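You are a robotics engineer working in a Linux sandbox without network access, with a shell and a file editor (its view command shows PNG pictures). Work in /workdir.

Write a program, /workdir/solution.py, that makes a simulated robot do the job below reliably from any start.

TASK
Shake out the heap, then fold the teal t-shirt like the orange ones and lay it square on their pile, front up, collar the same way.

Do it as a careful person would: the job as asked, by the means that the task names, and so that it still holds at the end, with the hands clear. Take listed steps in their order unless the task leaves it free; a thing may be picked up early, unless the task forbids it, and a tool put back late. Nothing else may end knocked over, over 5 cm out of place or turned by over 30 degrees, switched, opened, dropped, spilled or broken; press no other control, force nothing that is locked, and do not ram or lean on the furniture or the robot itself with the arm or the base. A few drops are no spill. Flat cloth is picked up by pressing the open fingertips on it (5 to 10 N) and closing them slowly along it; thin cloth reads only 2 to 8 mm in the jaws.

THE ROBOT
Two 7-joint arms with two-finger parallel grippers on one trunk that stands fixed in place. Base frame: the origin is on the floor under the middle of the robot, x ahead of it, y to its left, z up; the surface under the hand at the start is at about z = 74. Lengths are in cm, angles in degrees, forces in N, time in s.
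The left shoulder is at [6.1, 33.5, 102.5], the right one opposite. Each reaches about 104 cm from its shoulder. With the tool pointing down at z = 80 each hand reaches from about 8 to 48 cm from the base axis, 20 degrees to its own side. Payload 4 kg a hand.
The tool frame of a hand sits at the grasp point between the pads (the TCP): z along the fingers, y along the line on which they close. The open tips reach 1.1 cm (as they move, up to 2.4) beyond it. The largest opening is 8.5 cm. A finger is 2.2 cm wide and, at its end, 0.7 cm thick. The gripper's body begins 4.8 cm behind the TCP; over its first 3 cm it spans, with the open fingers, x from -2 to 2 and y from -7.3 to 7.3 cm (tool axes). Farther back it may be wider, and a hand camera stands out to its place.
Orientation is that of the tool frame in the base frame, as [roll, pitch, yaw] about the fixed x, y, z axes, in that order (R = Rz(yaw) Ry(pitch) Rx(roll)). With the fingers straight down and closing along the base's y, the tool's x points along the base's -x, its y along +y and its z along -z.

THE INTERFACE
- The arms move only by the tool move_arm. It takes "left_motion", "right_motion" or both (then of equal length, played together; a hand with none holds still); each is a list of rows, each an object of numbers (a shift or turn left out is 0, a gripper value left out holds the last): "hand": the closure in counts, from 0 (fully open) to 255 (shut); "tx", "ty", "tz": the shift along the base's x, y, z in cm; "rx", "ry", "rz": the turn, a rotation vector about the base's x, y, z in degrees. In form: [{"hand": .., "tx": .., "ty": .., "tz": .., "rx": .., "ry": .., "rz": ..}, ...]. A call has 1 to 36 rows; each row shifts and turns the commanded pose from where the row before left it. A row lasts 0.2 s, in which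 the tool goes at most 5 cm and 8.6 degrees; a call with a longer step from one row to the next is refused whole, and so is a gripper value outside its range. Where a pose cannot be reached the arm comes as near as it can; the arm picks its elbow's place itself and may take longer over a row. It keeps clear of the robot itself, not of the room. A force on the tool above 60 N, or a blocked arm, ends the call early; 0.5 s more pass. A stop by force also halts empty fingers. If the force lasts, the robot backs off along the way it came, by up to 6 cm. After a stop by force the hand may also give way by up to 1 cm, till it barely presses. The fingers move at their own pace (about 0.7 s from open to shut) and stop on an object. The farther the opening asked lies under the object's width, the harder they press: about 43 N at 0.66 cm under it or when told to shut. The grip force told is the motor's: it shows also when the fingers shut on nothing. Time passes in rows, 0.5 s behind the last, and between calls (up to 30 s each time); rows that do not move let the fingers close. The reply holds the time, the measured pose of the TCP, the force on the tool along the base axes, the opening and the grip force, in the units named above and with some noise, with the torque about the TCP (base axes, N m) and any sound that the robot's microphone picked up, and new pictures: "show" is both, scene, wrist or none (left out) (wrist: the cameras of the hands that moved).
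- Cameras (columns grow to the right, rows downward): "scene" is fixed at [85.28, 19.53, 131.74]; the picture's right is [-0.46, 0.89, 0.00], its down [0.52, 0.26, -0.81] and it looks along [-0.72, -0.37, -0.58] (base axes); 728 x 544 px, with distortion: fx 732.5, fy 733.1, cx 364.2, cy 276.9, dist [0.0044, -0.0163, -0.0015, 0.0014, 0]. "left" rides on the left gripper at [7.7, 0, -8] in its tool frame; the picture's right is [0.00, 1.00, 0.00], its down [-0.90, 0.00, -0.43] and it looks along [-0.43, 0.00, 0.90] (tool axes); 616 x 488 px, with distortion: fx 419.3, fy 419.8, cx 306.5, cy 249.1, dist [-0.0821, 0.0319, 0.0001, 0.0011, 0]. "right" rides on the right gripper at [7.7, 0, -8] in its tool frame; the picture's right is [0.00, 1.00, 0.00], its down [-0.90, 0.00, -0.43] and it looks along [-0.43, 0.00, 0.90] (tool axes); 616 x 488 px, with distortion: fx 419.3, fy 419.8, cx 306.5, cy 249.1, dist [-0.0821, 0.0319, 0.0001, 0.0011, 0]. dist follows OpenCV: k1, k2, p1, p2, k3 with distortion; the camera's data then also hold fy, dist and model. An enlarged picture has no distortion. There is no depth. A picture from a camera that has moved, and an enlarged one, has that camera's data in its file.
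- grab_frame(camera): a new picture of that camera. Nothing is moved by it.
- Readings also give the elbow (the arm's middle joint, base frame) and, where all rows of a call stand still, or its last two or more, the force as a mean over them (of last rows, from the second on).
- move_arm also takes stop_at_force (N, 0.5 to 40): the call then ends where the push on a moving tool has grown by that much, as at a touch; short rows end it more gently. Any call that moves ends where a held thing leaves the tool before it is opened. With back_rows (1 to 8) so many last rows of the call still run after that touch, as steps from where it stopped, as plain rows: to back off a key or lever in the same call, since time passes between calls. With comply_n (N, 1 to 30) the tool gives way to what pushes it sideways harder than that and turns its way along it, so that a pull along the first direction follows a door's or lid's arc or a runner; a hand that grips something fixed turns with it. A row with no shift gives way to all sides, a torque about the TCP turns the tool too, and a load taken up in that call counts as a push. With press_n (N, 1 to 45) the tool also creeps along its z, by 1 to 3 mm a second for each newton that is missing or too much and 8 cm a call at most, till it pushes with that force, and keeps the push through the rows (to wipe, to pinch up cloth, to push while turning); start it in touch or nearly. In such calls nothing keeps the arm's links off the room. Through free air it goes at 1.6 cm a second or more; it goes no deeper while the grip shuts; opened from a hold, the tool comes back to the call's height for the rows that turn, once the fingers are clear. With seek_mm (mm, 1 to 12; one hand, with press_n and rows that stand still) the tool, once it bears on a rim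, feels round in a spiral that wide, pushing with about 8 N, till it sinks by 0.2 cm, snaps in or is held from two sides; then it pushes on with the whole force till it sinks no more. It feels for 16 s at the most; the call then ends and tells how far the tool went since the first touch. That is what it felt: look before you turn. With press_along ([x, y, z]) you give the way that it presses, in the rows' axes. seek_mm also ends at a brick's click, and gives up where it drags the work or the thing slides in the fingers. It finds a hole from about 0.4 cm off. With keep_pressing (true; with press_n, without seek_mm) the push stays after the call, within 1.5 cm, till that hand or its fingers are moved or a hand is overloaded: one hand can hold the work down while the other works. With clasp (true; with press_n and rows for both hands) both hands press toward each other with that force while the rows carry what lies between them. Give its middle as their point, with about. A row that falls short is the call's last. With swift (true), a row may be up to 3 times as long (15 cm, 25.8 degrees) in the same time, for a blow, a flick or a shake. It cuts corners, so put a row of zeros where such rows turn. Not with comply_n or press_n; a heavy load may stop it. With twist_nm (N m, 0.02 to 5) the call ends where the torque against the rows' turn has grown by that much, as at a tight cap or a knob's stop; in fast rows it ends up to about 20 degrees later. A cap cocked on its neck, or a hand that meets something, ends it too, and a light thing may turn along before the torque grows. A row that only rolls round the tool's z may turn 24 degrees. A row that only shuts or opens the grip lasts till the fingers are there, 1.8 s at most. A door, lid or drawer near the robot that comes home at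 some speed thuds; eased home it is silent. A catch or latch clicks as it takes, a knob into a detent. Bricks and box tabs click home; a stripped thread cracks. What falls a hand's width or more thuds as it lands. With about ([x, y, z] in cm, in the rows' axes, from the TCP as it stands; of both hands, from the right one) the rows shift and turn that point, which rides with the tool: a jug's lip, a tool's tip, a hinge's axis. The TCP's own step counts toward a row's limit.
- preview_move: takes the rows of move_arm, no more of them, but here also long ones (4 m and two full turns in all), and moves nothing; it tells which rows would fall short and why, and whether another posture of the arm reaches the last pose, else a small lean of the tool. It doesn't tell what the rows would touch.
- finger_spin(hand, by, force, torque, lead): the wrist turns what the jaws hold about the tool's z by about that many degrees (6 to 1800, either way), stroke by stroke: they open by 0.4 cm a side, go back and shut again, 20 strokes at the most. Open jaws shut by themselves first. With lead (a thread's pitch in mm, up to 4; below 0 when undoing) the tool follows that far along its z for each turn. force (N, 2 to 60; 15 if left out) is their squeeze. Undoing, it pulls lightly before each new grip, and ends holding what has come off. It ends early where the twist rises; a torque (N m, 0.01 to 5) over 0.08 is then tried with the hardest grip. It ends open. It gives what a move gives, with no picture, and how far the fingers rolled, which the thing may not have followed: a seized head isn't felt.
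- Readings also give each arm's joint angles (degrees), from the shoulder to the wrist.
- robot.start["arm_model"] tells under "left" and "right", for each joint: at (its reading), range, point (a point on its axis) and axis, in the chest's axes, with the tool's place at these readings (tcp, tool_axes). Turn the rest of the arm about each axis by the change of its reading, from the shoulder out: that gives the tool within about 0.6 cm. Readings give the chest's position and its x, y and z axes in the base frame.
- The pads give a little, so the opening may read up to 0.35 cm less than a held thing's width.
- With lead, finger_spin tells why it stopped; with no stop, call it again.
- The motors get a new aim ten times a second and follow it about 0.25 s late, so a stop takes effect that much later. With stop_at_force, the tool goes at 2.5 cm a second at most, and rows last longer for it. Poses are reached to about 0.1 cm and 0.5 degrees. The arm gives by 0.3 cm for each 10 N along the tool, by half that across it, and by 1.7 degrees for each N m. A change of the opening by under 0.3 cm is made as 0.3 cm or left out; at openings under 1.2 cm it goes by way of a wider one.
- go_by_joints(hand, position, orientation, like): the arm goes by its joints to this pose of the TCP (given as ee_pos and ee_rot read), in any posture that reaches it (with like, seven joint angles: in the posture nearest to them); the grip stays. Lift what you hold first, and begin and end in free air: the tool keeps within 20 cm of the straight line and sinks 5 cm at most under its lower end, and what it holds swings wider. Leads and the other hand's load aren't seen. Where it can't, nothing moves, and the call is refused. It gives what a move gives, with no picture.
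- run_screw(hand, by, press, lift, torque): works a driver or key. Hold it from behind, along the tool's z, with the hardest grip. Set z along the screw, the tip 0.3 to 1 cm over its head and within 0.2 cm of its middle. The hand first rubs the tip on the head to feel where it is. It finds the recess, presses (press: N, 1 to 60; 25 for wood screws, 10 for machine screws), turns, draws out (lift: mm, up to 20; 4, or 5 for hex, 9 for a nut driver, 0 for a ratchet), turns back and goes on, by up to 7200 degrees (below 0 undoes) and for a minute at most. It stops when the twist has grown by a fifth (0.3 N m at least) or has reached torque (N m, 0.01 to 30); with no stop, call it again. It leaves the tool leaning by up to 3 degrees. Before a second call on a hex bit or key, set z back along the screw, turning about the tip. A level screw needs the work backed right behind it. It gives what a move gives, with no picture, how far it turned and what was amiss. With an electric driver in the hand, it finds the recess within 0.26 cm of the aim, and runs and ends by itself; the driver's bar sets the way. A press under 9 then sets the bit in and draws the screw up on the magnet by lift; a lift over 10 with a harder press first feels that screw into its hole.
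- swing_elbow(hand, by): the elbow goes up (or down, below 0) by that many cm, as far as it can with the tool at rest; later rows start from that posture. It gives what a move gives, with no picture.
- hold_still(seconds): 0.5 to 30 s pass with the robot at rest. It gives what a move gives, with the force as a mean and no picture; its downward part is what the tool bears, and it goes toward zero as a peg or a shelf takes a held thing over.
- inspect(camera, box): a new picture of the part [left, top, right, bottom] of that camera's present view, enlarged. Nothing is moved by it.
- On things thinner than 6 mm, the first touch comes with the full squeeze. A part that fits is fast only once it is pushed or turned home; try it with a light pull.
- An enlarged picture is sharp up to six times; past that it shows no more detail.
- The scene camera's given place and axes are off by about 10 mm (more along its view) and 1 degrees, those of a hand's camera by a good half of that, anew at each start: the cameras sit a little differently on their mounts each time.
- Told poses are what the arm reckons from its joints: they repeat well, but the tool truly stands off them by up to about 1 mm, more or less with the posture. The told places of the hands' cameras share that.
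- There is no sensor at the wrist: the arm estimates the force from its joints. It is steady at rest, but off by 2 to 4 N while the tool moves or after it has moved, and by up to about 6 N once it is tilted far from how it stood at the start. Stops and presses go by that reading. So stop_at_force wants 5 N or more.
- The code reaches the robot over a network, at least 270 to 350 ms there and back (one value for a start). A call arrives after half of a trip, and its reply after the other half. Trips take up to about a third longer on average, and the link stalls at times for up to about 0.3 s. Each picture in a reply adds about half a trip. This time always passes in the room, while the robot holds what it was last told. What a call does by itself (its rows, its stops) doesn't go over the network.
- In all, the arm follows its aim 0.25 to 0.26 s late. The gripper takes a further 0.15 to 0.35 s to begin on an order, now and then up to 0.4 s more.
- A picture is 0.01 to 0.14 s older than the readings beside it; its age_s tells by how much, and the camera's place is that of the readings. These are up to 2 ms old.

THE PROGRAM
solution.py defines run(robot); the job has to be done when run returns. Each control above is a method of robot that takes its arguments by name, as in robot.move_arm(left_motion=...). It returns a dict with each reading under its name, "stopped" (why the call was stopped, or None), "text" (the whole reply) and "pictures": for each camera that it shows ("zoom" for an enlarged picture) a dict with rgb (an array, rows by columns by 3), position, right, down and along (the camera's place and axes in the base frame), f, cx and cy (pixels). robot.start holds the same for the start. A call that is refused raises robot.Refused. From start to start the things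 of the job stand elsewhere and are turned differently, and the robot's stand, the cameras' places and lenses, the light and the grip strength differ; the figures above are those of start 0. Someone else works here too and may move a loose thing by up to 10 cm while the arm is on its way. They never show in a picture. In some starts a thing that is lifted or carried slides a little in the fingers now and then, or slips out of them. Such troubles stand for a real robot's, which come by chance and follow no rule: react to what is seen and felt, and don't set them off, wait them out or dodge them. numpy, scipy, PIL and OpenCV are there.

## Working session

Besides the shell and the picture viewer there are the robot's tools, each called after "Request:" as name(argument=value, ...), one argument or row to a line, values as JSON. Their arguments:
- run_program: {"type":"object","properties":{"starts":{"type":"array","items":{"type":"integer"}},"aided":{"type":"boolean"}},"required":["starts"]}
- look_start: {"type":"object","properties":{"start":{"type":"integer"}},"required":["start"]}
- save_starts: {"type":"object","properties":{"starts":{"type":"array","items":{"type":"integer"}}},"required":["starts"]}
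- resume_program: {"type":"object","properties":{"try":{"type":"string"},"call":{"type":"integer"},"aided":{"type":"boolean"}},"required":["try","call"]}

Start 0 reads:
time: 0.0
left_ee_pos: [44.47, 12.02, 106.71]
left_ee_rot: [-180.0, 0.0, -180.0]
left_contact_force: [0.0, 0.0, 0.0]
left_torque: [0.0, 0.0, 0.0]
left_gripper_width: 8.51
left_grasp_force: 0.0
left_joint angles: [6.6, 20.7, -32.1, 80.4, 10.9, 82.0, 141.4]
left_elbow: [20.61, 31.99, 141.99]
right_ee_pos: [41.71, -19.33, 109.75]
right_ee_rot: [179.9, 0.1, 180.0]
right_contact_force: [0.0, 0.0, 0.0]
right_torque: [0.0, 0.0, 0.0]
right_gripper_width: 8.51
right_grasp_force: 0.0
right_joint angles: [-24.2, 18.2, -61.8, 85.1, 16.0, 86.1, 142.5]
right_elbow: [17.19, -38.99, 142.6]
chest position: [-0.01, -0.0, 102.47]
chest axes: [[1.0, 0.0, 0.0], [0.0, 1.0, 0.0], [0.0, 0.0, 1.0]]
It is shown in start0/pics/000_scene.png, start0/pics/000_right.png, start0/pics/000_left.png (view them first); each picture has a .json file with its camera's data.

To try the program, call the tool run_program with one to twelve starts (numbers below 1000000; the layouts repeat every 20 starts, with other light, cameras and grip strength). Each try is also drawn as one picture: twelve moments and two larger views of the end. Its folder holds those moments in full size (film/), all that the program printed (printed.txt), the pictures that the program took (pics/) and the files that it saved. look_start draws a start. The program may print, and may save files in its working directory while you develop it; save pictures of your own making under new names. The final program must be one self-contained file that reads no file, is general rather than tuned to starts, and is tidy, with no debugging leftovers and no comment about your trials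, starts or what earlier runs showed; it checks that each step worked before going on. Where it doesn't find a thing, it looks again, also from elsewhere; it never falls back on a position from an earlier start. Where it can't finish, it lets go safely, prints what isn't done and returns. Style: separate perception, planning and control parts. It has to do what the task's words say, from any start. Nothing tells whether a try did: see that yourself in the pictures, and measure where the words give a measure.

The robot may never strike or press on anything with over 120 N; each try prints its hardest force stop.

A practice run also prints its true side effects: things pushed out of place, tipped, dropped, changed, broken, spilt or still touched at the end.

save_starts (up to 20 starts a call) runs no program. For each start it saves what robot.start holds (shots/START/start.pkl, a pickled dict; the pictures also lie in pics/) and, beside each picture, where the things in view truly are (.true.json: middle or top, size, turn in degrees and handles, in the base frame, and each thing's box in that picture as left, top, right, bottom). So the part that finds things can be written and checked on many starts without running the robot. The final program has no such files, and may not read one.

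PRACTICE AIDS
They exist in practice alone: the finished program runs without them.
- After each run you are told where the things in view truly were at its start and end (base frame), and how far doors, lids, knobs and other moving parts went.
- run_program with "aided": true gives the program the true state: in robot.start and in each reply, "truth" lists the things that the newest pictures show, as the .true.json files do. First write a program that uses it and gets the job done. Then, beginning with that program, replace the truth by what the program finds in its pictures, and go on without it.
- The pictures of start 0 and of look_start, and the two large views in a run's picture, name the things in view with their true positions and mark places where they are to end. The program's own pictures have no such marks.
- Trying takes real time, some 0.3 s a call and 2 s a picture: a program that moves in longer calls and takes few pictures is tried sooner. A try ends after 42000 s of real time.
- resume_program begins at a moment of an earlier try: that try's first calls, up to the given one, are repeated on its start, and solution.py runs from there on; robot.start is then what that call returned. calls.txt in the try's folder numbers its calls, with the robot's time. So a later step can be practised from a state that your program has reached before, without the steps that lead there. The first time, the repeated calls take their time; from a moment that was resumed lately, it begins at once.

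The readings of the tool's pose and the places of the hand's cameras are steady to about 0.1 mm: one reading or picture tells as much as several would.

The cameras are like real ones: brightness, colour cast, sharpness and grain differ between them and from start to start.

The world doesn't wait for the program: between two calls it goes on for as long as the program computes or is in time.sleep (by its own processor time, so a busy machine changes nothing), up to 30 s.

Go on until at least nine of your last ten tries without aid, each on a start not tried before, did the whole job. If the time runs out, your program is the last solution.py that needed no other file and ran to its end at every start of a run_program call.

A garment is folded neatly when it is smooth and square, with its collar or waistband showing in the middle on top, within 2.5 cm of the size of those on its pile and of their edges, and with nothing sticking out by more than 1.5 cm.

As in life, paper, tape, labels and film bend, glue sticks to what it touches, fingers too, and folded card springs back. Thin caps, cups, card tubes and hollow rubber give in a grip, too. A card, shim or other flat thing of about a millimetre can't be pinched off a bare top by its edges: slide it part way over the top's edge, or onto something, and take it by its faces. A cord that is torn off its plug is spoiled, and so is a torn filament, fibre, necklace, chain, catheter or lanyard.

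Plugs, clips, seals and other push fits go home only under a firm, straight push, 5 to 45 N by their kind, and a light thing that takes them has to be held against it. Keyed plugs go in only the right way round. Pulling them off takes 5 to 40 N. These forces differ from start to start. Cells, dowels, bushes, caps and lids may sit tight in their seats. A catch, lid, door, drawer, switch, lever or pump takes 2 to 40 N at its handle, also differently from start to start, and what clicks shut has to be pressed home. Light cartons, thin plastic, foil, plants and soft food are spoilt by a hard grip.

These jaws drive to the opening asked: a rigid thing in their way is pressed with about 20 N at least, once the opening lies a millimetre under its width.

```bash
cd /workdir; ls -laR . | head -50; cat start0/pics/*.json; nproc; free -g; python3 -c "import sys, numpy, scipy, cv2; print(sys.version, numpy.__version__, scipy.__version__, cv2.__version__)"
```

```text
.:
total 16
drwxr-xr-x  4 agent agent 4096 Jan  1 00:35 .
drwxr-xr-x 22 root  root  4096 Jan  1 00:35 ..
drwxr-xr-x  2 agent agent 4096 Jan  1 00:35 pics
drwxr-xr-x  3 agent agent 4096 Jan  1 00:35 start0

./pics:
total 8
drwxr-xr-x 2 agent agent 4096 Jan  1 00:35 .
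drwxr-xr-x 4 agent agent 4096 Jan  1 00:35 ..

./start0:
total 12
drwxr-xr-x 3 agent agent 4096 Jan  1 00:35 .
drwxr-xr-x 4 agent agent 4096 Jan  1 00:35 ..
drwxr-xr-x 2 agent agent 4096 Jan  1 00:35 pics

./start0/pics:
total 1172
drwxr-xr-x 2 agent agent   4096 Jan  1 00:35 .
drwxr-xr-x 3 agent agent   4096 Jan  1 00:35 ..
-rw-r--r-- 1 agent agent    271 Jan  1  1970 000_left.json
-rw-r--r-- 1 agent agent 352746 Jan  1  1970 000_left.png
-rw-r--r-- 1 agent agent    270 Jan  1  1970 000_right.json
-rw-r--r-- 1 agent agent 388325 Jan  1  1970 000_right.png
-rw-r--r-- 1 agent agent    274 Jan  1  1970 000_scene.json
-rw-r--r-- 1 agent agent 432627 Jan  1  1970 000_scene.png
{"position": [36.92, 11.91, 114.79], "right": [0.0001, 1.0, 0.0001], "down": [0.9027, -0.0002, 0.4304], "along": [0.4304, 0.0001, -0.9027], "f": 419.3, "cx": 306.5, "cy": 249.1, "fy": 419.8, "dist": [-0.0821, 0.0319, 0.0001, 0.0011, 0], "model": "radial", "age_s": 0.025}{"position": [33.94, -19.3, 117.68], "right": [0.0002, 1.0, 0.0017], "down": [0.9021, -0.0008, 0.4315], "along": [0.4315, 0.0015, -0.9021], "f": 419.3, "cx": 306.5, "cy": 249.1, "fy": 419.8, "dist": [-0.0821, 0.0319, 0.0001, 0.0011, 0], "model": "radial", "age_s": 0.03}{"position": [85.28, 19.53, 131.74], "right": [-0.4557, 0.8902, 0.0], "down": [0.5165, 0.2644, -0.8145], "along": [-0.725, -0.3711, -0.5802], "f": 732.5, "cx": 364.2, "cy": 276.9, "fy": 733.1, "dist": [0.0044, -0.0163, -0.0015, 0.0014, 0], "model": "radial", "age_s": 0.058}2
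               total        used        free      shared  buff/cache   available
Mem:               3           0           3           0           0           3
Swap:              0           0           0
3.13.15 (main, Aug  5 2026, 12:25:43) [GCC 15.3.0] 2.3.5 1.16.1 4.12.0
```

View /workdir/start0/pics/000_scene.png

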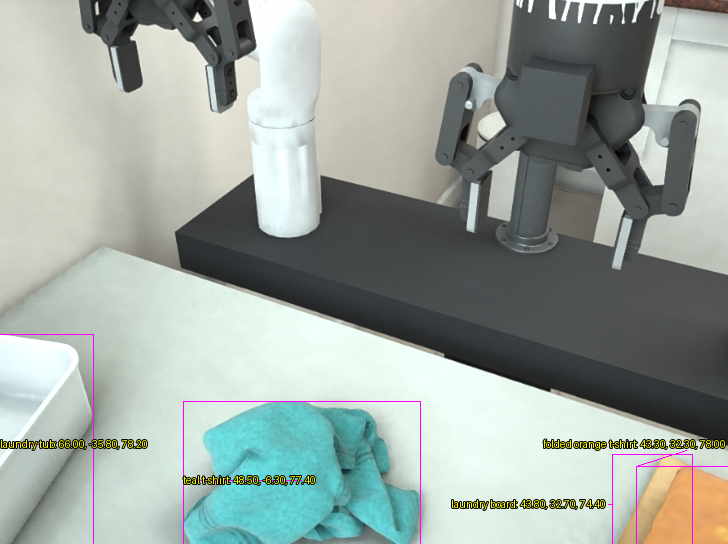

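View /workdir/start0/pics/000_right.png

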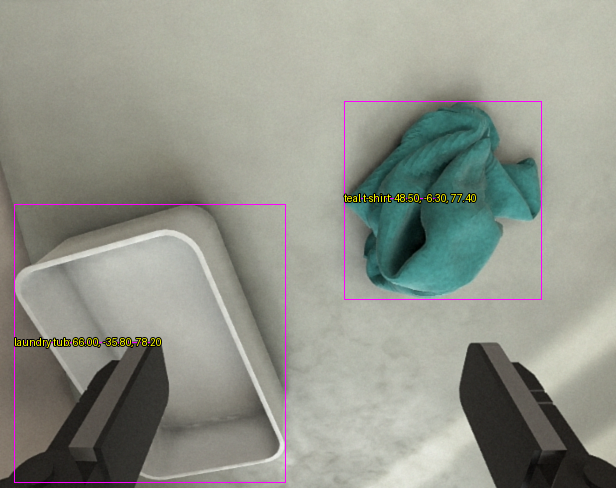

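View /workdir/start0/pics/000_left.png

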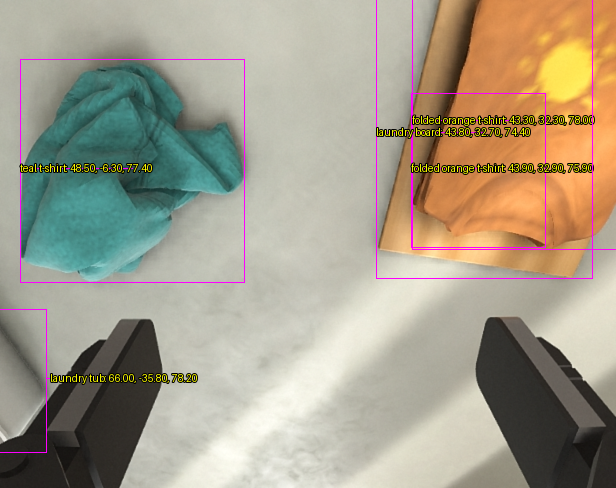

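Request:
save_starts(
  starts=[0,1,2,3,4,5,6,7,8,9,10,11,12,13,14,15,16,17,18,19],
)

```text
shots/0: start.pkl, pics/000_scene.true.json, pics/000_right.true.json, pics/000_left.true.json
shots/1: start.pkl, pics/000_scene.true.json, pics/000_right.true.json, pics/000_left.true.json
shots/2: start.pkl, pics/000_scene.true.json, pics/000_right.true.json, pics/000_left.true.json
shots/3: start.pkl, pics/000_scene.true.json, pics/000_right.true.json, pics/000_left.true.json
shots/4: start.pkl, pics/000_scene.true.json, pics/000_right.true.json, pics/000_left.true.json
shots/5: start.pkl, pics/000_scene.true.json, pics/000_right.true.json, pics/000_left.true.json
shots/6: start.pkl, pics/000_scene.true.json, pics/000_right.true.json, pics/000_left.true.json
shots/7: start.pkl, pics/000_scene.true.json, pics/000_right.true.json, pics/000_left.true.json
shots/8: start.pkl, pics/000_scene.true.json, pics/000_right.true.json, pics/000_left.true.json
shots/9: start.pkl, pics/000_scene.true.json, pics/000_right.true.json, pics/000_left.true.json
shots/10: start.pkl, pics/000_scene.true.json, pics/000_right.true.json, pics/000_left.true.json
shots/11: start.pkl, pics/000_scene.true.json, pics/000_right.true.json, pics/000_left.true.json
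shots/12: start.pkl, pics/000_scene.true.json, pics/000_right.true.json, pics/000_left.true.json
shots/13: start.pkl, pics/000_scene.true.json, pics/000_right.true.json, pics/000_left.true.json
shots/14: start.pkl, pics/000_scene.true.json, pics/000_right.true.json, pics/000_left.true.json
shots/15: start.pkl, pics/000_scene.true.json, pics/000_right.true.json, pics/000_left.true.json
shots/16: start.pkl, pics/000_scene.true.json, pics/000_right.true.json, pics/000_left.true.json
shots/17: start.pkl, pics/000_scene.true.json, pics/000_right.true.json, pics/000_left.true.json
shots/18: start.pkl, pics/000_scene.true.json, pics/000_right.true.json, pics/000_left.true.json
shots/19: start.pkl, pics/000_scene.true.json, pics/000_right.true.json, pics/000_left.true.json
```

```bash
cd /workdir; ls -la shots/0 shots/0/pics; cat shots/0/pics/*.true.json; python3 - <<'E'
import pickle, numpy as np
d=pickle.load(open('shots/0/start.pkl','rb'))
def show(d,ind=0):
    for k,v in d.items():
        if isinstance(v,dict):
            print(' '*ind+str(k)+':'); show(v,ind+2)
        elif isinstance(v,np.ndarray) and v.size>20: print(' '*ind+k,v.shape,v.dtype)
        else: print(' '*ind+str(k),repr(v))
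show(d)
E
pip list 2>/dev/null
```

```text
shots/0:
total 2940
drwxr-xr-x  3 agent agent    4096 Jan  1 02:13 .
drwxr-xr-x 22 agent agent    4096 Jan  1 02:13 ..
drwxr-xr-x  2 agent agent    4096 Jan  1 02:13 pics
-rw-r--r--  1 agent agent 2996699 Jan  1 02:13 start.pkl

shots/0/pics:
total 1240
drwxr-xr-x 2 agent agent   4096 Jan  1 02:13 .
drwxr-xr-x 3 agent agent   4096 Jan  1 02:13 ..
-rw-r--r-- 1 agent agent    271 Jan  1  1970 000_left.json
-rw-r--r-- 1 agent agent 364970 Jan  1  1970 000_left.png
-rw-r--r-- 1 agent agent   1039 Jan  1  1970 000_left.true.json
-rw-r--r-- 1 agent agent    270 Jan  1  1970 000_right.json
-rw-r--r-- 1 agent agent 414248 Jan  1  1970 000_right.png
-rw-r--r-- 1 agent agent    957 Jan  1  1970 000_right.true.json
-rw-r--r-- 1 agent agent    274 Jan  1  1970 000_scene.json
-rw-r--r-- 1 agent agent 449318 Jan  1  1970 000_scene.png
-rw-r--r-- 1 agent agent   1014 Jan  1  1970 000_scene.true.json
{"time_s": 0.0, "things": [{"name": "teal t-shirt", "centre": [48.5, -6.3, 77.4], "corners": [[38.0, -3.4, 74.2], [48.4, -15.6, 74.7], [58.9, -7.2, 74.7], [47.9, 5.7, 75.1]], "top_z": 85.7, "own_corners": [[47.8, -10.7, 74.1], [45.8, -5.7, 74.2], [47.6, 5.3, 74.1], [54.3, -10.3, 74.1]], "lies_open": 0.18, "neck": [48.6, -3.4, 79.7], "box": [20, 59, 244, 282]}, {"name": "folded orange t-shirt", "centre": [43.3, 32.3, 78.0], "size": [18.9, 22.9, 2.1], "yaw": -98.0, "tilt": 0, "foot_top_z": [77.0, 79.0], "box": [412, -7, 628, 249]}, {"name": "folded orange t-shirt", "centre": [43.9, 32.9, 75.9], "size": [18.9, 22.9, 2.1], "yaw": -101.0, "tilt": 0, "foot_top_z": [74.9, 77.0], "box": [411, 93, 545, 247]}, {"name": "laundry board", "centre": [43.8, 32.7, 74.4], "size": [22.5, 29.0, 0.9], "yaw": -99.0, "tilt": 0, "foot_top_z": [74.0, 74.9], "box": [376,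 -8, 592, 278]}, {"name": "laundry tub", "centre": [66.0, -35.8, 78.2], "size": [20.0, 32.0, 8.5], "yaw": -74.0, "tilt": 0, "foot_top_z": [74.0, 82.5], "box": [-13, 309, 46, 452]}]}{"time_s": 0.0, "things": [{"name": "teal t-shirt", "centre": [48.5, -6.3, 77.4], "corners": [[38.0, -3.4, 74.2], [48.4, -15.6, 74.7], [58.9, -7.2, 74.7], [47.9, 5.7, 75.1]], "top_z": 85.7, "own_corners": [[47.8, -10.7, 74.1], [45.8, -5.7, 74.2], [47.6, 5.3, 74.1], [54.3, -10.3, 74.1]], "lies_open": 0.18, "neck": [48.6, -3.4, 79.7], "box": [344, 101, 541, 299]}, {"name": "folded orange t-shirt", "centre": [43.3, 32.3, 78.0], "size": [18.9, 22.9, 2.1], "yaw": -98.0, "tilt": 0, "foot_top_z": [77.0, 79.0]}, {"name": "folded orange t-shirt", "centre": [43.9, 32.9, 75.9], "size": [18.9, 22.9, 2.1], "yaw": -101.0, "tilt": 0, "foot_top_z": [74.9, 77.0]}, {"name": "laundry board", "centre": [43.8, 32.7, 74.4], "size": [22.5, 29.0, 0.9], "yaw": -99.0, "tilt": 0, "foot_top_z": [74.0, 74.9]}, {"name": "laundry tub", "centre": [66.0, -35.8, 78.2], "size": [20.0, 32.0, 8.5], "yaw": -74.0, "tilt": 0, "foot_top_z": [74.0, 82.5], "box": [14, 204, 285, 482]}]}{"time_s": 0.0, "things": [{"name": "teal t-shirt", "centre": [48.5, -6.3, 77.4], "corners": [[38.0, -3.4, 74.2], [48.4, -15.6, 74.7], [58.9, -7.2, 74.7], [47.9, 5.7, 75.1]], "top_z": 85.7, "own_corners": [[47.8, -10.7, 74.1], [45.8, -5.7, 74.2], [47.6, 5.3, 74.1], [54.3, -10.3, 74.1]], "lies_open": 0.18, "neck": [48.6, -3.4, 79.7], "box": [183, 401, 420, 554]}, {"name": "folded orange t-shirt", "centre": [43.3, 32.3, 78.0], "size": [18.9, 22.9, 2.1], "yaw": -98.0, "tilt": 0, "foot_top_z": [77.0, 79.0], "box": [636, 466, 737, 554]}, {"name": "folded orange t-shirt", "centre": [43.9, 32.9, 75.9], "size": [18.9, 22.9, 2.1], "yaw": -101.0, "tilt": 0, "foot_top_z":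 [74.9, 77.0]}, {"name": "laundry board", "centre": [43.8, 32.7, 74.4], "size": [22.5, 29.0, 0.9], "yaw": -99.0, "tilt": 0, "foot_top_z": [74.0, 74.9], "box": [612, 454, 692, 554]}, {"name": "laundry tub", "centre": [66.0, -35.8, 78.2], "size": [20.0, 32.0, 8.5], "yaw": -74.0, "tilt": 0, "foot_top_z": [74.0, 82.5], "box": [-7, 334, 93, 553]}]}stopped None
text 'time: 0.0\nleft_ee_pos: [44.47, 12.02, 106.71]\nleft_ee_rot: [-180.0, 0.0, -180.0]\nleft_contact_force: [0.0, 0.0, 0.0]\nleft_torque: [0.0, 0.0, 0.0]\nleft_gripper_width: 8.51\nleft_grasp_force: 0.0\nleft_joint angles: [6.6, 20.7, -32.1, 80.4, 10.9, 82.0, 141.4]\nleft_elbow: [20.61, 31.99, 141.99]\nright_ee_pos: [41.71, -19.33, 109.75]\nright_ee_rot: [179.9, 0.1, 180.0]\nright_contact_force: [0.0, 0.0, 0.0]\nright_torque: [0.0, 0.0, 0.0]\nright_gripper_width: 8.51\nright_grasp_force: 0.0\nright_joint angles: [-24.2, 18.2, -61.8, 85.1, 16.0, 86.1, 142.5]\nright_elbow: [17.19, -38.99, 142.6]\nchest position: [-0.01, -0.0, 102.47]\nchest axes: [[1.0, 0.0, 0.0], [0.0, 1.0, 0.0], [0.0, 0.0, 1.0]]'
time 0.0
left_ee_pos [44.47, 12.02, 106.71]
left_ee_rot [-180.0, 0.0, -180.0]
left_contact_force [0.0, 0.0, 0.0]
left_torque [0.0, 0.0, 0.0]
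left_gripper_width 8.51
left_grasp_force 0.0
left_joint angles [6.6, 20.7, -32.1, 80.4, 10.9, 82.0, 141.4]
left_elbow [20.61, 31.99, 141.99]
right_ee_pos [41.71, -19.33, 109.75]
right_ee_rot [179.9, 0.1, 180.0]
right_contact_force [0.0, 0.0, 0.0]
right_torque [0.0, 0.0, 0.0]
right_gripper_width 8.51
right_grasp_force 0.0
right_joint angles [-24.2, 18.2, -61.8, 85.1, 16.0, 86.1, 142.5]
right_elbow [17.19, -38.99, 142.6]
chest position [-0.01, -0.0, 102.47]
chest axes [[1.0, 0.0, 0.0], [0.0, 1.0, 0.0], [0.0, 0.0, 1.0]]
pictures:
  scene:
    position array([ 85.28,  19.53, 131.74])
    right array([-0.4557,  0.8902,  0.    ])
    down array([ 0.5165,  0.2644, -0.8145])
    along array([-0.725 , -0.3711, -0.5802])
    f 732.5
    cx 364.2
    cy 276.9
    fy 733.1
    dist array([ 0.0044, -0.0163, -0.0015,  0.0014,  0.    ])
    model 'radial'
    age_s 0.058
    rgb (544, 728, 3) uint8
  right:
    position array([ 33.94, -19.3 , 117.68])
    right array([2.0e-04, 1.0e+00, 1.7e-03])
    down array([ 9.021e-01, -8.000e-04,  4.315e-01])
    along array([ 0.4315,  0.0015, -0.9021])
    f 419.3
    cx 306.5
    cy 249.1
    fy 419.8
    dist array([-0.0821,  0.0319,  0.0001,  0.0011,  0.    ])
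    model 'radial'
    age_s 0.03
    rgb (488, 616, 3) uint8
  left:
    position array([ 36.92,  11.91, 114.79])
    right array([1.e-04, 1.e+00, 1.e-04])
    down array([ 9.027e-01, -2.000e-04,  4.304e-01])
    along array([ 4.304e-01,  1.000e-04, -9.027e-01])
    f 419.3
    cx 306.5
    cy 249.1
    fy 419.8
    dist array([-0.0821,  0.0319,  0.0001,  0.0011,  0.    ])
    model 'radial'
    age_s 0.025
    rgb (488, 616, 3) uint8
arm_model:
  left:
    at [6.6, 20.74, -32.14, 80.44, 10.93, 81.96, 141.41]
    range [[-175.0, 175.0], [-126.0, 126.0], [-175.0, 175.0], [2.0, 145.0], [-175.0, 175.0], [-117.0, 117.0], [-175.0, 175.0]]
    point [[6.0, 33.0, -12.84], [6.06, 33.53, 0.0], [13.53, 33.31, 19.68], [20.56, 31.96, 39.47], [36.31, 18.58, 36.67], [44.5, 12.03, 35.18], [44.47, 12.01, 18.43]]
    axis [[0.0, 0.0, -1.0], [0.1149, 0.9934, 0.0], [0.3517, -0.0407, 0.9352], [0.5915, 0.784, -0.1883], [0.7739, -0.6176, -0.1403], [0.6237, 0.7817, -0.0006], [-0.0007, -0.0002, -1.0]]
    slides [False, False, False, False, False, False, False]
    tcp [44.46, 12.01, 4.23]
    tool_axes [[-1.0, -0.0002, 0.0007], [-0.0002, 1.0, -0.0002], [-0.0007, -0.0002, -1.0]]
  right:
    at [-24.17, 18.24, -61.77, 85.13, 16.01, 86.08, 142.55]
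    range [[-175.0, 175.0], [-126.0, 126.0], [-175.0, 175.0], [2.0, 145.0], [-175.0, 175.0], [-117.0, 117.0], [-175.0, 175.0]]
    point [[6.0, -33.0, -12.84], [5.78, -33.49, 0.0], [11.53, -36.77, 19.98], [17.17, -38.97, 40.14], [33.32, -25.83, 38.92], [41.7, -19.39, 38.21], [41.7, -19.35, 21.47]]
    axis [[0.0, 0.0, 1.0], [0.4094, 0.9124, 0.0], [-0.2855, 0.1281, -0.9498], [-0.5698, 0.7742, 0.2757], [-0.7921, -0.6067, 0.0668], [-0.6081, 0.7939, 0.0006], [-0.0009, -0.0014, 1.0]]
    slides [False, False, False, False, False, False, False]
    tcp [41.71, -19.33, 7.26]
    tool_axes [[-1.0, 0.0001, -0.0009], [0.0001, 1.0, 0.0014], [0.0009, 0.0014, -1.0]]
```

```bash
cd /workdir; mkdir -p dev; python3 - <<'E'
import pickle, numpy as np, json, cv2
for s in range(20):
    d=pickle.load(open(f'shots/{s}/start.pkl','rb'))
    th={}
    for c in ('scene','left','right'):
        j=json.load(open(f'shots/{s}/pics/000_{c}.true.json'))
        for i,t in enumerate(j['things']):
            th[(t['name'],tuple(t['centre']))]=t
    print('---',s,d['left_ee_pos'],d['right_ee_pos'],d['chest position'],'scene',d['pictures']['scene']['position'],d['pictures']['scene']['along'], d['pictures']['scene']['f'], d['pictures']['left']['f'], d['pictures']['left']['rgb'].shape)
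    for t in th.values():
        print('   ',t['name'],t['centre'],t.get('size'),t.get('yaw'),t.get('lies_open',''),t.get('top_z',''))
for g in range(4):
    rows=[]
    for s in range(g*5,g*5+5):
        d=pickle.load(open(f'shots/{s}/start.pkl','rb'))
        ims=[cv2.resize(d['pictures'][c]['rgb'][:,:,::-1],(480,370),interpolation=cv2.INTER_AREA) for c in ('scene','right','left')]
        r=np.hstack(ims).copy(); cv2.putText(r,str(s),(5,30),0,1,(0,0,255),2); rows.append(r)
    cv2.imwrite(f'dev/m{g}.png',np.vstack(rows))
E
```

```text
--- 0 [44.47, 12.02, 106.71] [41.71, -19.33, 109.75] [-0.01, -0.0, 102.47] scene [ 85.28  19.53 131.74] [-0.725  -0.3711 -0.5802] 732.5 419.3 (488, 616, 3)
    teal t-shirt [48.5, -6.3, 77.4] None None 0.18 85.7
    folded orange t-shirt [43.3, 32.3, 78.0] [18.9, 22.9, 2.1] -98.0  
    folded orange t-shirt [43.9, 32.9, 75.9] [18.9, 22.9, 2.1] -101.0  
    laundry board [43.8, 32.7, 74.4] [22.5, 29.0, 0.9] -99.0  
    laundry tub [66.0, -35.8, 78.2] [20.0, 32.0, 8.5] -74.0  
--- 1 [47.51, 26.47, 106.14] [49.98, -21.27, 105.67] [0.0, 0.01, 102.48] scene [ 83.64  37.89 137.36] [-0.6186 -0.5365 -0.574 ] 732.5 419.3 (488, 616, 3)
    teal t-shirt [43.5, 1.3, 77.4] None None 0.19 85.7
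    folded orange t-shirt [36.2, 37.2, 78.0] [18.9, 22.9, 2.1] -85.0  
    laundry tub [56.7, -35.9, 78.2] [20.0, 32.0, 8.5] -88.0  
    folded orange t-shirt [36.7, 37.8, 75.9] [18.9, 22.9, 2.1] -88.0  
    laundry board [36.7, 37.7, 74.4] [22.5, 29.0, 0.9] -87.0  
--- 2 [44.37, 12.07, 109.09] [48.27, -24.99, 107.13] [0.0, 0.0, 102.49] scene [ 88.43 -16.49 141.16] [-0.6955  0.1478 -0.7032] 732.5 419.3 (488, 616, 3)
    teal t-shirt [53.8, -4.1, 77.2] None None 0.21 85.1
    folded orange t-shirt [51.0, 30.9, 78.0] [18.9, 22.9, 2.1] -97.0  
    laundry tub [67.3, -38.4, 78.2] [20.0, 32.0, 8.5] -91.0  
    folded orange t-shirt [51.6, 31.4, 75.9] [18.9, 22.9, 2.1] -99.0  
    laundry board [51.5, 31.3, 74.4] [22.5, 29.0, 0.9] -98.0  
--- 3 [42.83, 16.94, 110.65] [52.76, -33.89, 101.24] [0.0, 0.01, 102.48] scene [ 87.45  36.21 180.87] [-0.4126 -0.4244 -0.806 ] 732.5 419.3 (488, 616, 3)
    teal t-shirt [48.8, -4.1, 77.2] None None 0.21 85.1
    laundry tub [66.2, -37.6, 78.2] [20.0, 32.0, 8.5] -68.0  
    folded orange t-shirt [41.2, 30.6, 78.0] [18.9, 22.9, 2.1] -93.0  
    folded orange t-shirt [41.8, 31.2, 75.9] [18.9, 22.9, 2.1] -96.0  
    laundry board [41.8, 31.0, 74.4] [22.5, 29.0, 0.9] -95.0  
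--- 4 [51.33, 17.75, 100.88] [49.4, -22.66, 104.76] [0.01, 0.01, 102.49] scene [ 83.1    9.15 145.26] [-0.6497 -0.2065 -0.7316] 732.5 419.3 (488, 616, 3)
    teal t-shirt [48.5, -1.3, 77.4] None None 0.18 85.7
    folded orange t-shirt [45.9, 36.0, 78.0] [18.9, 22.9, 2.1] -115.0  
    folded orange t-shirt [46.7, 36.3, 75.9] [18.9, 22.9, 2.1] -117.0  
    laundry board [46.6, 36.2, 74.4] [22.5, 29.0, 0.9] -116.0  
    laundry tub [65.4, -33.8, 78.2] [20.0, 32.0, 8.5] -100.0  
--- 5 [43.49, 14.92, 108.72] [49.54, -22.36, 105.94] [0.0, 0.0, 102.49] scene [ 90.4  -28.62 127.57] [-0.7834  0.3949 -0.48  ] 732.5 419.3 (488, 616, 3)
    teal t-shirt [43.2, -0.9, 77.2] None None 0.21 85.1
    laundry tub [62.4, -35.1, 78.2] [20.0, 32.0, 8.5] -78.0  
    folded orange t-shirt [41.7, 37.3, 78.0] [18.9, 22.9, 2.1] -71.0  
    folded orange t-shirt [42.0, 38.1, 75.9] [18.9, 22.9, 2.1] -74.0  
    laundry board [42.1, 37.9, 74.4] [22.5, 29.0, 0.9] -72.0  
--- 6 [45.21, 8.23, 108.41] [48.4, -39.84, 104.79] [-0.01, -0.01, 102.49] scene [ 98.33 -17.02 181.94] [-0.6053  0.0148 -0.7959] 732.5 419.3 (488, 616, 3)
    teal t-shirt [43.5, -8.7, 77.4] None None 0.19 85.7
    laundry tub [57.0, -45.3, 78.2] [20.0, 32.0, 8.5] -80.0  
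    folded orange t-shirt [35.9, 25.8, 78.0] [18.9, 22.9, 2.1] -92.0  
    folded orange t-shirt [36.5, 26.4, 75.9] [18.9, 22.9, 2.1] -95.0  
    laundry board [36.4, 26.3, 74.4] [22.5, 29.0, 0.9] -94.0  
--- 7 [43.35, 15.3, 105.33] [43.77, -14.01, 104.64] [-0.02, -0.0, 102.49] scene [ 72.23 -10.6  144.21] [-0.6049  0.2191 -0.7656] 732.5 419.3 (488, 616, 3)
    teal t-shirt [43.8, 0.9, 77.2] None None 0.21 85.1
    folded orange t-shirt [36.0, 37.2, 78.0] [18.9, 22.9, 2.1] -83.0  
    folded orange t-shirt [36.5, 37.9, 75.9] [18.9, 22.9, 2.1] -85.0  
    laundry tub [61.2, -33.3, 78.2] [20.0, 32.0, 8.5] -96.0  
    laundry board [36.5, 37.7, 74.4] [22.5, 29.0, 0.9] -84.0  
--- 8 [42.0, 18.76, 110.55] [41.54, -19.79, 111.13] [-0.0, -0.0, 102.49] scene [ 85.61   2.3  142.95] [-0.7055 -0.0408 -0.7075] 732.5 419.3 (488, 616, 3)
    teal t-shirt [48.2, -0.9, 77.2] None None 0.21 85.1
    folded orange t-shirt [47.0, 36.2, 78.0] [18.9, 22.9, 2.1] -90.0  
    folded orange t-shirt [47.5, 36.8, 75.9] [18.9, 22.9, 2.1] -93.0  
    laundry board [47.5, 36.7, 74.4] [22.5, 29.0, 0.9] -91.0  
    laundry tub [61.4, -33.1, 78.2] [20.0, 32.0, 8.5] -99.0  
--- 9 [50.14, 20.98, 101.63] [49.16, -23.22, 106.96] [-0.01, 0.0, 102.48] scene [ 82.85  20.72 144.46] [-0.6296 -0.3671 -0.6847] 732.5 419.3 (488, 616, 3)
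    teal t-shirt [43.5, 1.3, 77.4] None None 0.19 85.7
    folded orange t-shirt [43.4, 36.6, 78.0] [18.9, 22.9, 2.1] -83.0  
    folded orange t-shirt [43.9, 37.3, 75.9] [18.9, 22.9, 2.1] -86.0  
    laundry board [43.9, 37.1, 74.4] [22.5, 29.0, 0.9] -85.0  
    laundry tub [61.9, -32.2, 78.2] [20.0, 32.0, 8.5] -91.0  
--- 10 [43.38, 15.24, 106.55] [40.86, -21.11, 110.85] [0.02, -0.01, 102.48] scene [ 88.45  -0.57 133.97] [-0.8075 -0.0386 -0.5886] 732.5 419.3 (488, 616, 3)
    teal t-shirt [43.5, -1.3, 77.4] None None 0.18 85.7
    folded orange t-shirt [38.4, 35.9, 78.0] [18.9, 22.9, 2.1] -91.0  
    folded orange t-shirt [39.0, 36.5, 75.9] [18.9, 22.9, 2.1] -93.0  
    laundry board [39.0, 36.4, 74.4] [22.5, 29.0, 0.9] -92.0  
    laundry tub [58.5, -34.4, 78.2] [20.0, 32.0, 8.5] -102.0  
--- 11 [42.37, 17.91, 106.9] [42.69, -16.96, 105.87] [0.01, -0.01, 102.48] scene [ 78.63  19.29 138.83] [-0.6784 -0.319  -0.6619] 732.5 419.3 (488, 616, 3)
    teal t-shirt [43.5, -1.3, 77.4] None None 0.18 85.7
    folded orange t-shirt [37.7, 36.9, 78.0] [18.9, 22.9, 2.1] -94.0  
    laundry tub [57.4, -32.9, 78.2] [20.0, 32.0, 8.5] -110.0  
    folded orange t-shirt [38.3, 37.5, 75.9] [18.9, 22.9, 2.1] -96.0  
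    laundry board [38.3, 37.3, 74.4] [22.5, 29.0, 0.9] -95.0  
--- 12 [50.53, 19.88, 103.37] [49.76, -21.99, 101.32] [0.0, 0.01, 102.49] scene [ 84.68  28.75 135.76] [-0.6475 -0.4855 -0.5874] 732.5 419.3 (488, 616, 3)
    teal t-shirt [43.5, 1.3, 77.4] None None 0.19 85.7
    laundry tub [63.2, -31.3, 78.2] [20.0, 32.0, 8.5] -82.0  
    folded orange t-shirt [45.0, 36.3, 78.0] [18.9, 22.9, 2.1] -70.0  
    folded orange t-shirt [45.3, 37.1, 75.9] [18.9, 22.9, 2.1] -73.0  
    laundry board [45.3, 36.9, 74.4] [22.5, 29.0, 0.9] -71.0  
--- 13 [43.3, 15.45, 106.8] [50.55, -19.91, 100.5] [0.01, 0.01, 102.47] scene [ 87.17  16.65 133.66] [-0.7465 -0.3193 -0.5838] 732.5 419.3 (488, 616, 3)
    teal t-shirt [43.5, 1.3, 77.4] None None 0.19 85.7
    laundry tub [58.5, -33.7, 78.2] [20.0, 32.0, 8.5] -77.0  
    folded orange t-shirt [41.3, 36.6, 78.0] [18.9, 22.9, 2.1] -85.0  
    folded orange t-shirt [41.8, 37.3, 75.9] [18.9, 22.9, 2.1] -87.0  
    laundry board [41.8, 37.1, 74.4] [22.5, 29.0, 0.9] -86.0  
--- 14 [51.14, 18.42, 104.13] [49.89, -21.63, 103.65] [0.0, 0.02, 102.46] scene [ 90.52 -30.1  128.27] [-0.7422  0.4698 -0.478 ] 732.5 419.3 (488, 616, 3)
    teal t-shirt [43.5, 1.3, 77.4] None None 0.19 85.7
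    laundry tub [62.2, -32.4, 78.2] [20.0, 32.0, 8.5] -96.0  
    folded orange t-shirt [39.4, 36.3, 78.0] [18.9, 22.9, 2.1] -102.0  
    folded orange t-shirt [40.1, 36.8, 75.9] [18.9, 22.9, 2.1] -105.0  
    laundry board [40.0, 36.6, 74.4] [22.5, 29.0, 0.9] -103.0  
--- 15 [41.92, 18.84, 107.75] [42.96, -16.4, 105.43] [-0.0, 0.01, 102.48] scene [ -4.28 -31.76 142.42] [ 0.6403  0.4533 -0.6201] 732.5 419.3 (488, 616, 3)
    teal t-shirt [43.5, -1.3, 77.4] None None 0.18 85.7
    folded orange t-shirt [38.1, 36.7, 78.0] [18.9, 22.9, 2.1] -110.0  
    laundry tub [55.8, -33.8, 78.2] [20.0, 32.0, 8.5] -85.0  
    folded orange t-shirt [38.8, 37.1, 75.9] [18.9, 22.9, 2.1] -113.0  
    laundry board [38.7, 37.0, 74.4] [22.5, 29.0, 0.9] -111.0  
--- 16 [44.39, 12.11, 107.73] [48.58, -39.76, 100.61] [-0.0, 0.01, 102.48] scene [ 99.73 -38.65 129.75] [-0.8006  0.3252 -0.5032] 732.5 419.3 (488, 616, 3)
    teal t-shirt [53.5, -11.3, 77.4] None None 0.18 85.7
    folded orange t-shirt [46.9, 25.8, 78.0] [18.9, 22.9, 2.1] -97.0  
    laundry tub [70.5, -41.0, 78.2] [20.0, 32.0, 8.5] -66.0  
    folded orange t-shirt [47.5, 26.3, 75.9] [18.9, 22.9, 2.1] -100.0  
    laundry board [47.4, 26.1, 74.4] [22.5, 29.0, 0.9] -99.0  
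--- 17 [49.88, 21.53, 100.72] [43.03, -16.24, 109.24] [-0.0, -0.0, 102.49] scene [ 77.94   6.67 147.87] [-0.6493 -0.0793 -0.7564] 732.5 419.3 (488, 616, 3)
    teal t-shirt [43.8, 0.9, 77.2] None None 0.21 85.1
    folded orange t-shirt [40.6, 35.8, 78.0] [18.9, 22.9, 2.1] -94.0  
    folded orange t-shirt [41.2, 36.4, 75.9] [18.9, 22.9, 2.1] -96.0  
    laundry board [41.1, 36.2, 74.4] [22.5, 29.0, 0.9] -95.0  
    laundry tub [61.7, -32.6, 78.2] [20.0, 32.0, 8.5] -95.0  
--- 18 [42.57, 17.4, 107.62] [41.17, -20.48, 107.99] [0.0, 0.0, 102.47] scene [ 83.93 -25.42 132.16] [-0.7343  0.3767 -0.5647] 732.5 419.3 (488, 616, 3)
    teal t-shirt [43.5, -1.3, 77.4] None None 0.18 85.7
    folded orange t-shirt [43.7, 36.0, 78.0] [18.9, 22.9, 2.1] -71.0  
    folded orange t-shirt [44.1, 36.8, 75.9] [18.9, 22.9, 2.1] -74.0  
    laundry tub [58.6, -32.0, 78.2] [20.0, 32.0, 8.5] -111.0  
    laundry board [44.1, 36.6, 74.4] [22.5, 29.0, 0.9] -73.0  
--- 19 [43.25, 15.72, 106.8] [40.9, -20.95, 110.76] [0.0, -0.0, 102.48] scene [ 86.43   3.46 136.85] [-0.7701 -0.0979 -0.6304] 732.5 419.3 (488, 616, 3)
    teal t-shirt [43.8, 0.9, 77.2] None None 0.21 85.1
    folded orange t-shirt [38.9, 36.7, 78.0] [18.9, 22.9, 2.1] -94.0  
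    folded orange t-shirt [39.5, 37.2, 75.9] [18.9, 22.9, 2.1] -96.0  
    laundry board [39.4, 37.1, 74.4] [22.5, 29.0, 0.9] -95.0  
    laundry tub [57.8, -37.6, 78.2] [20.0, 32.0, 8.5] -91.0  
```

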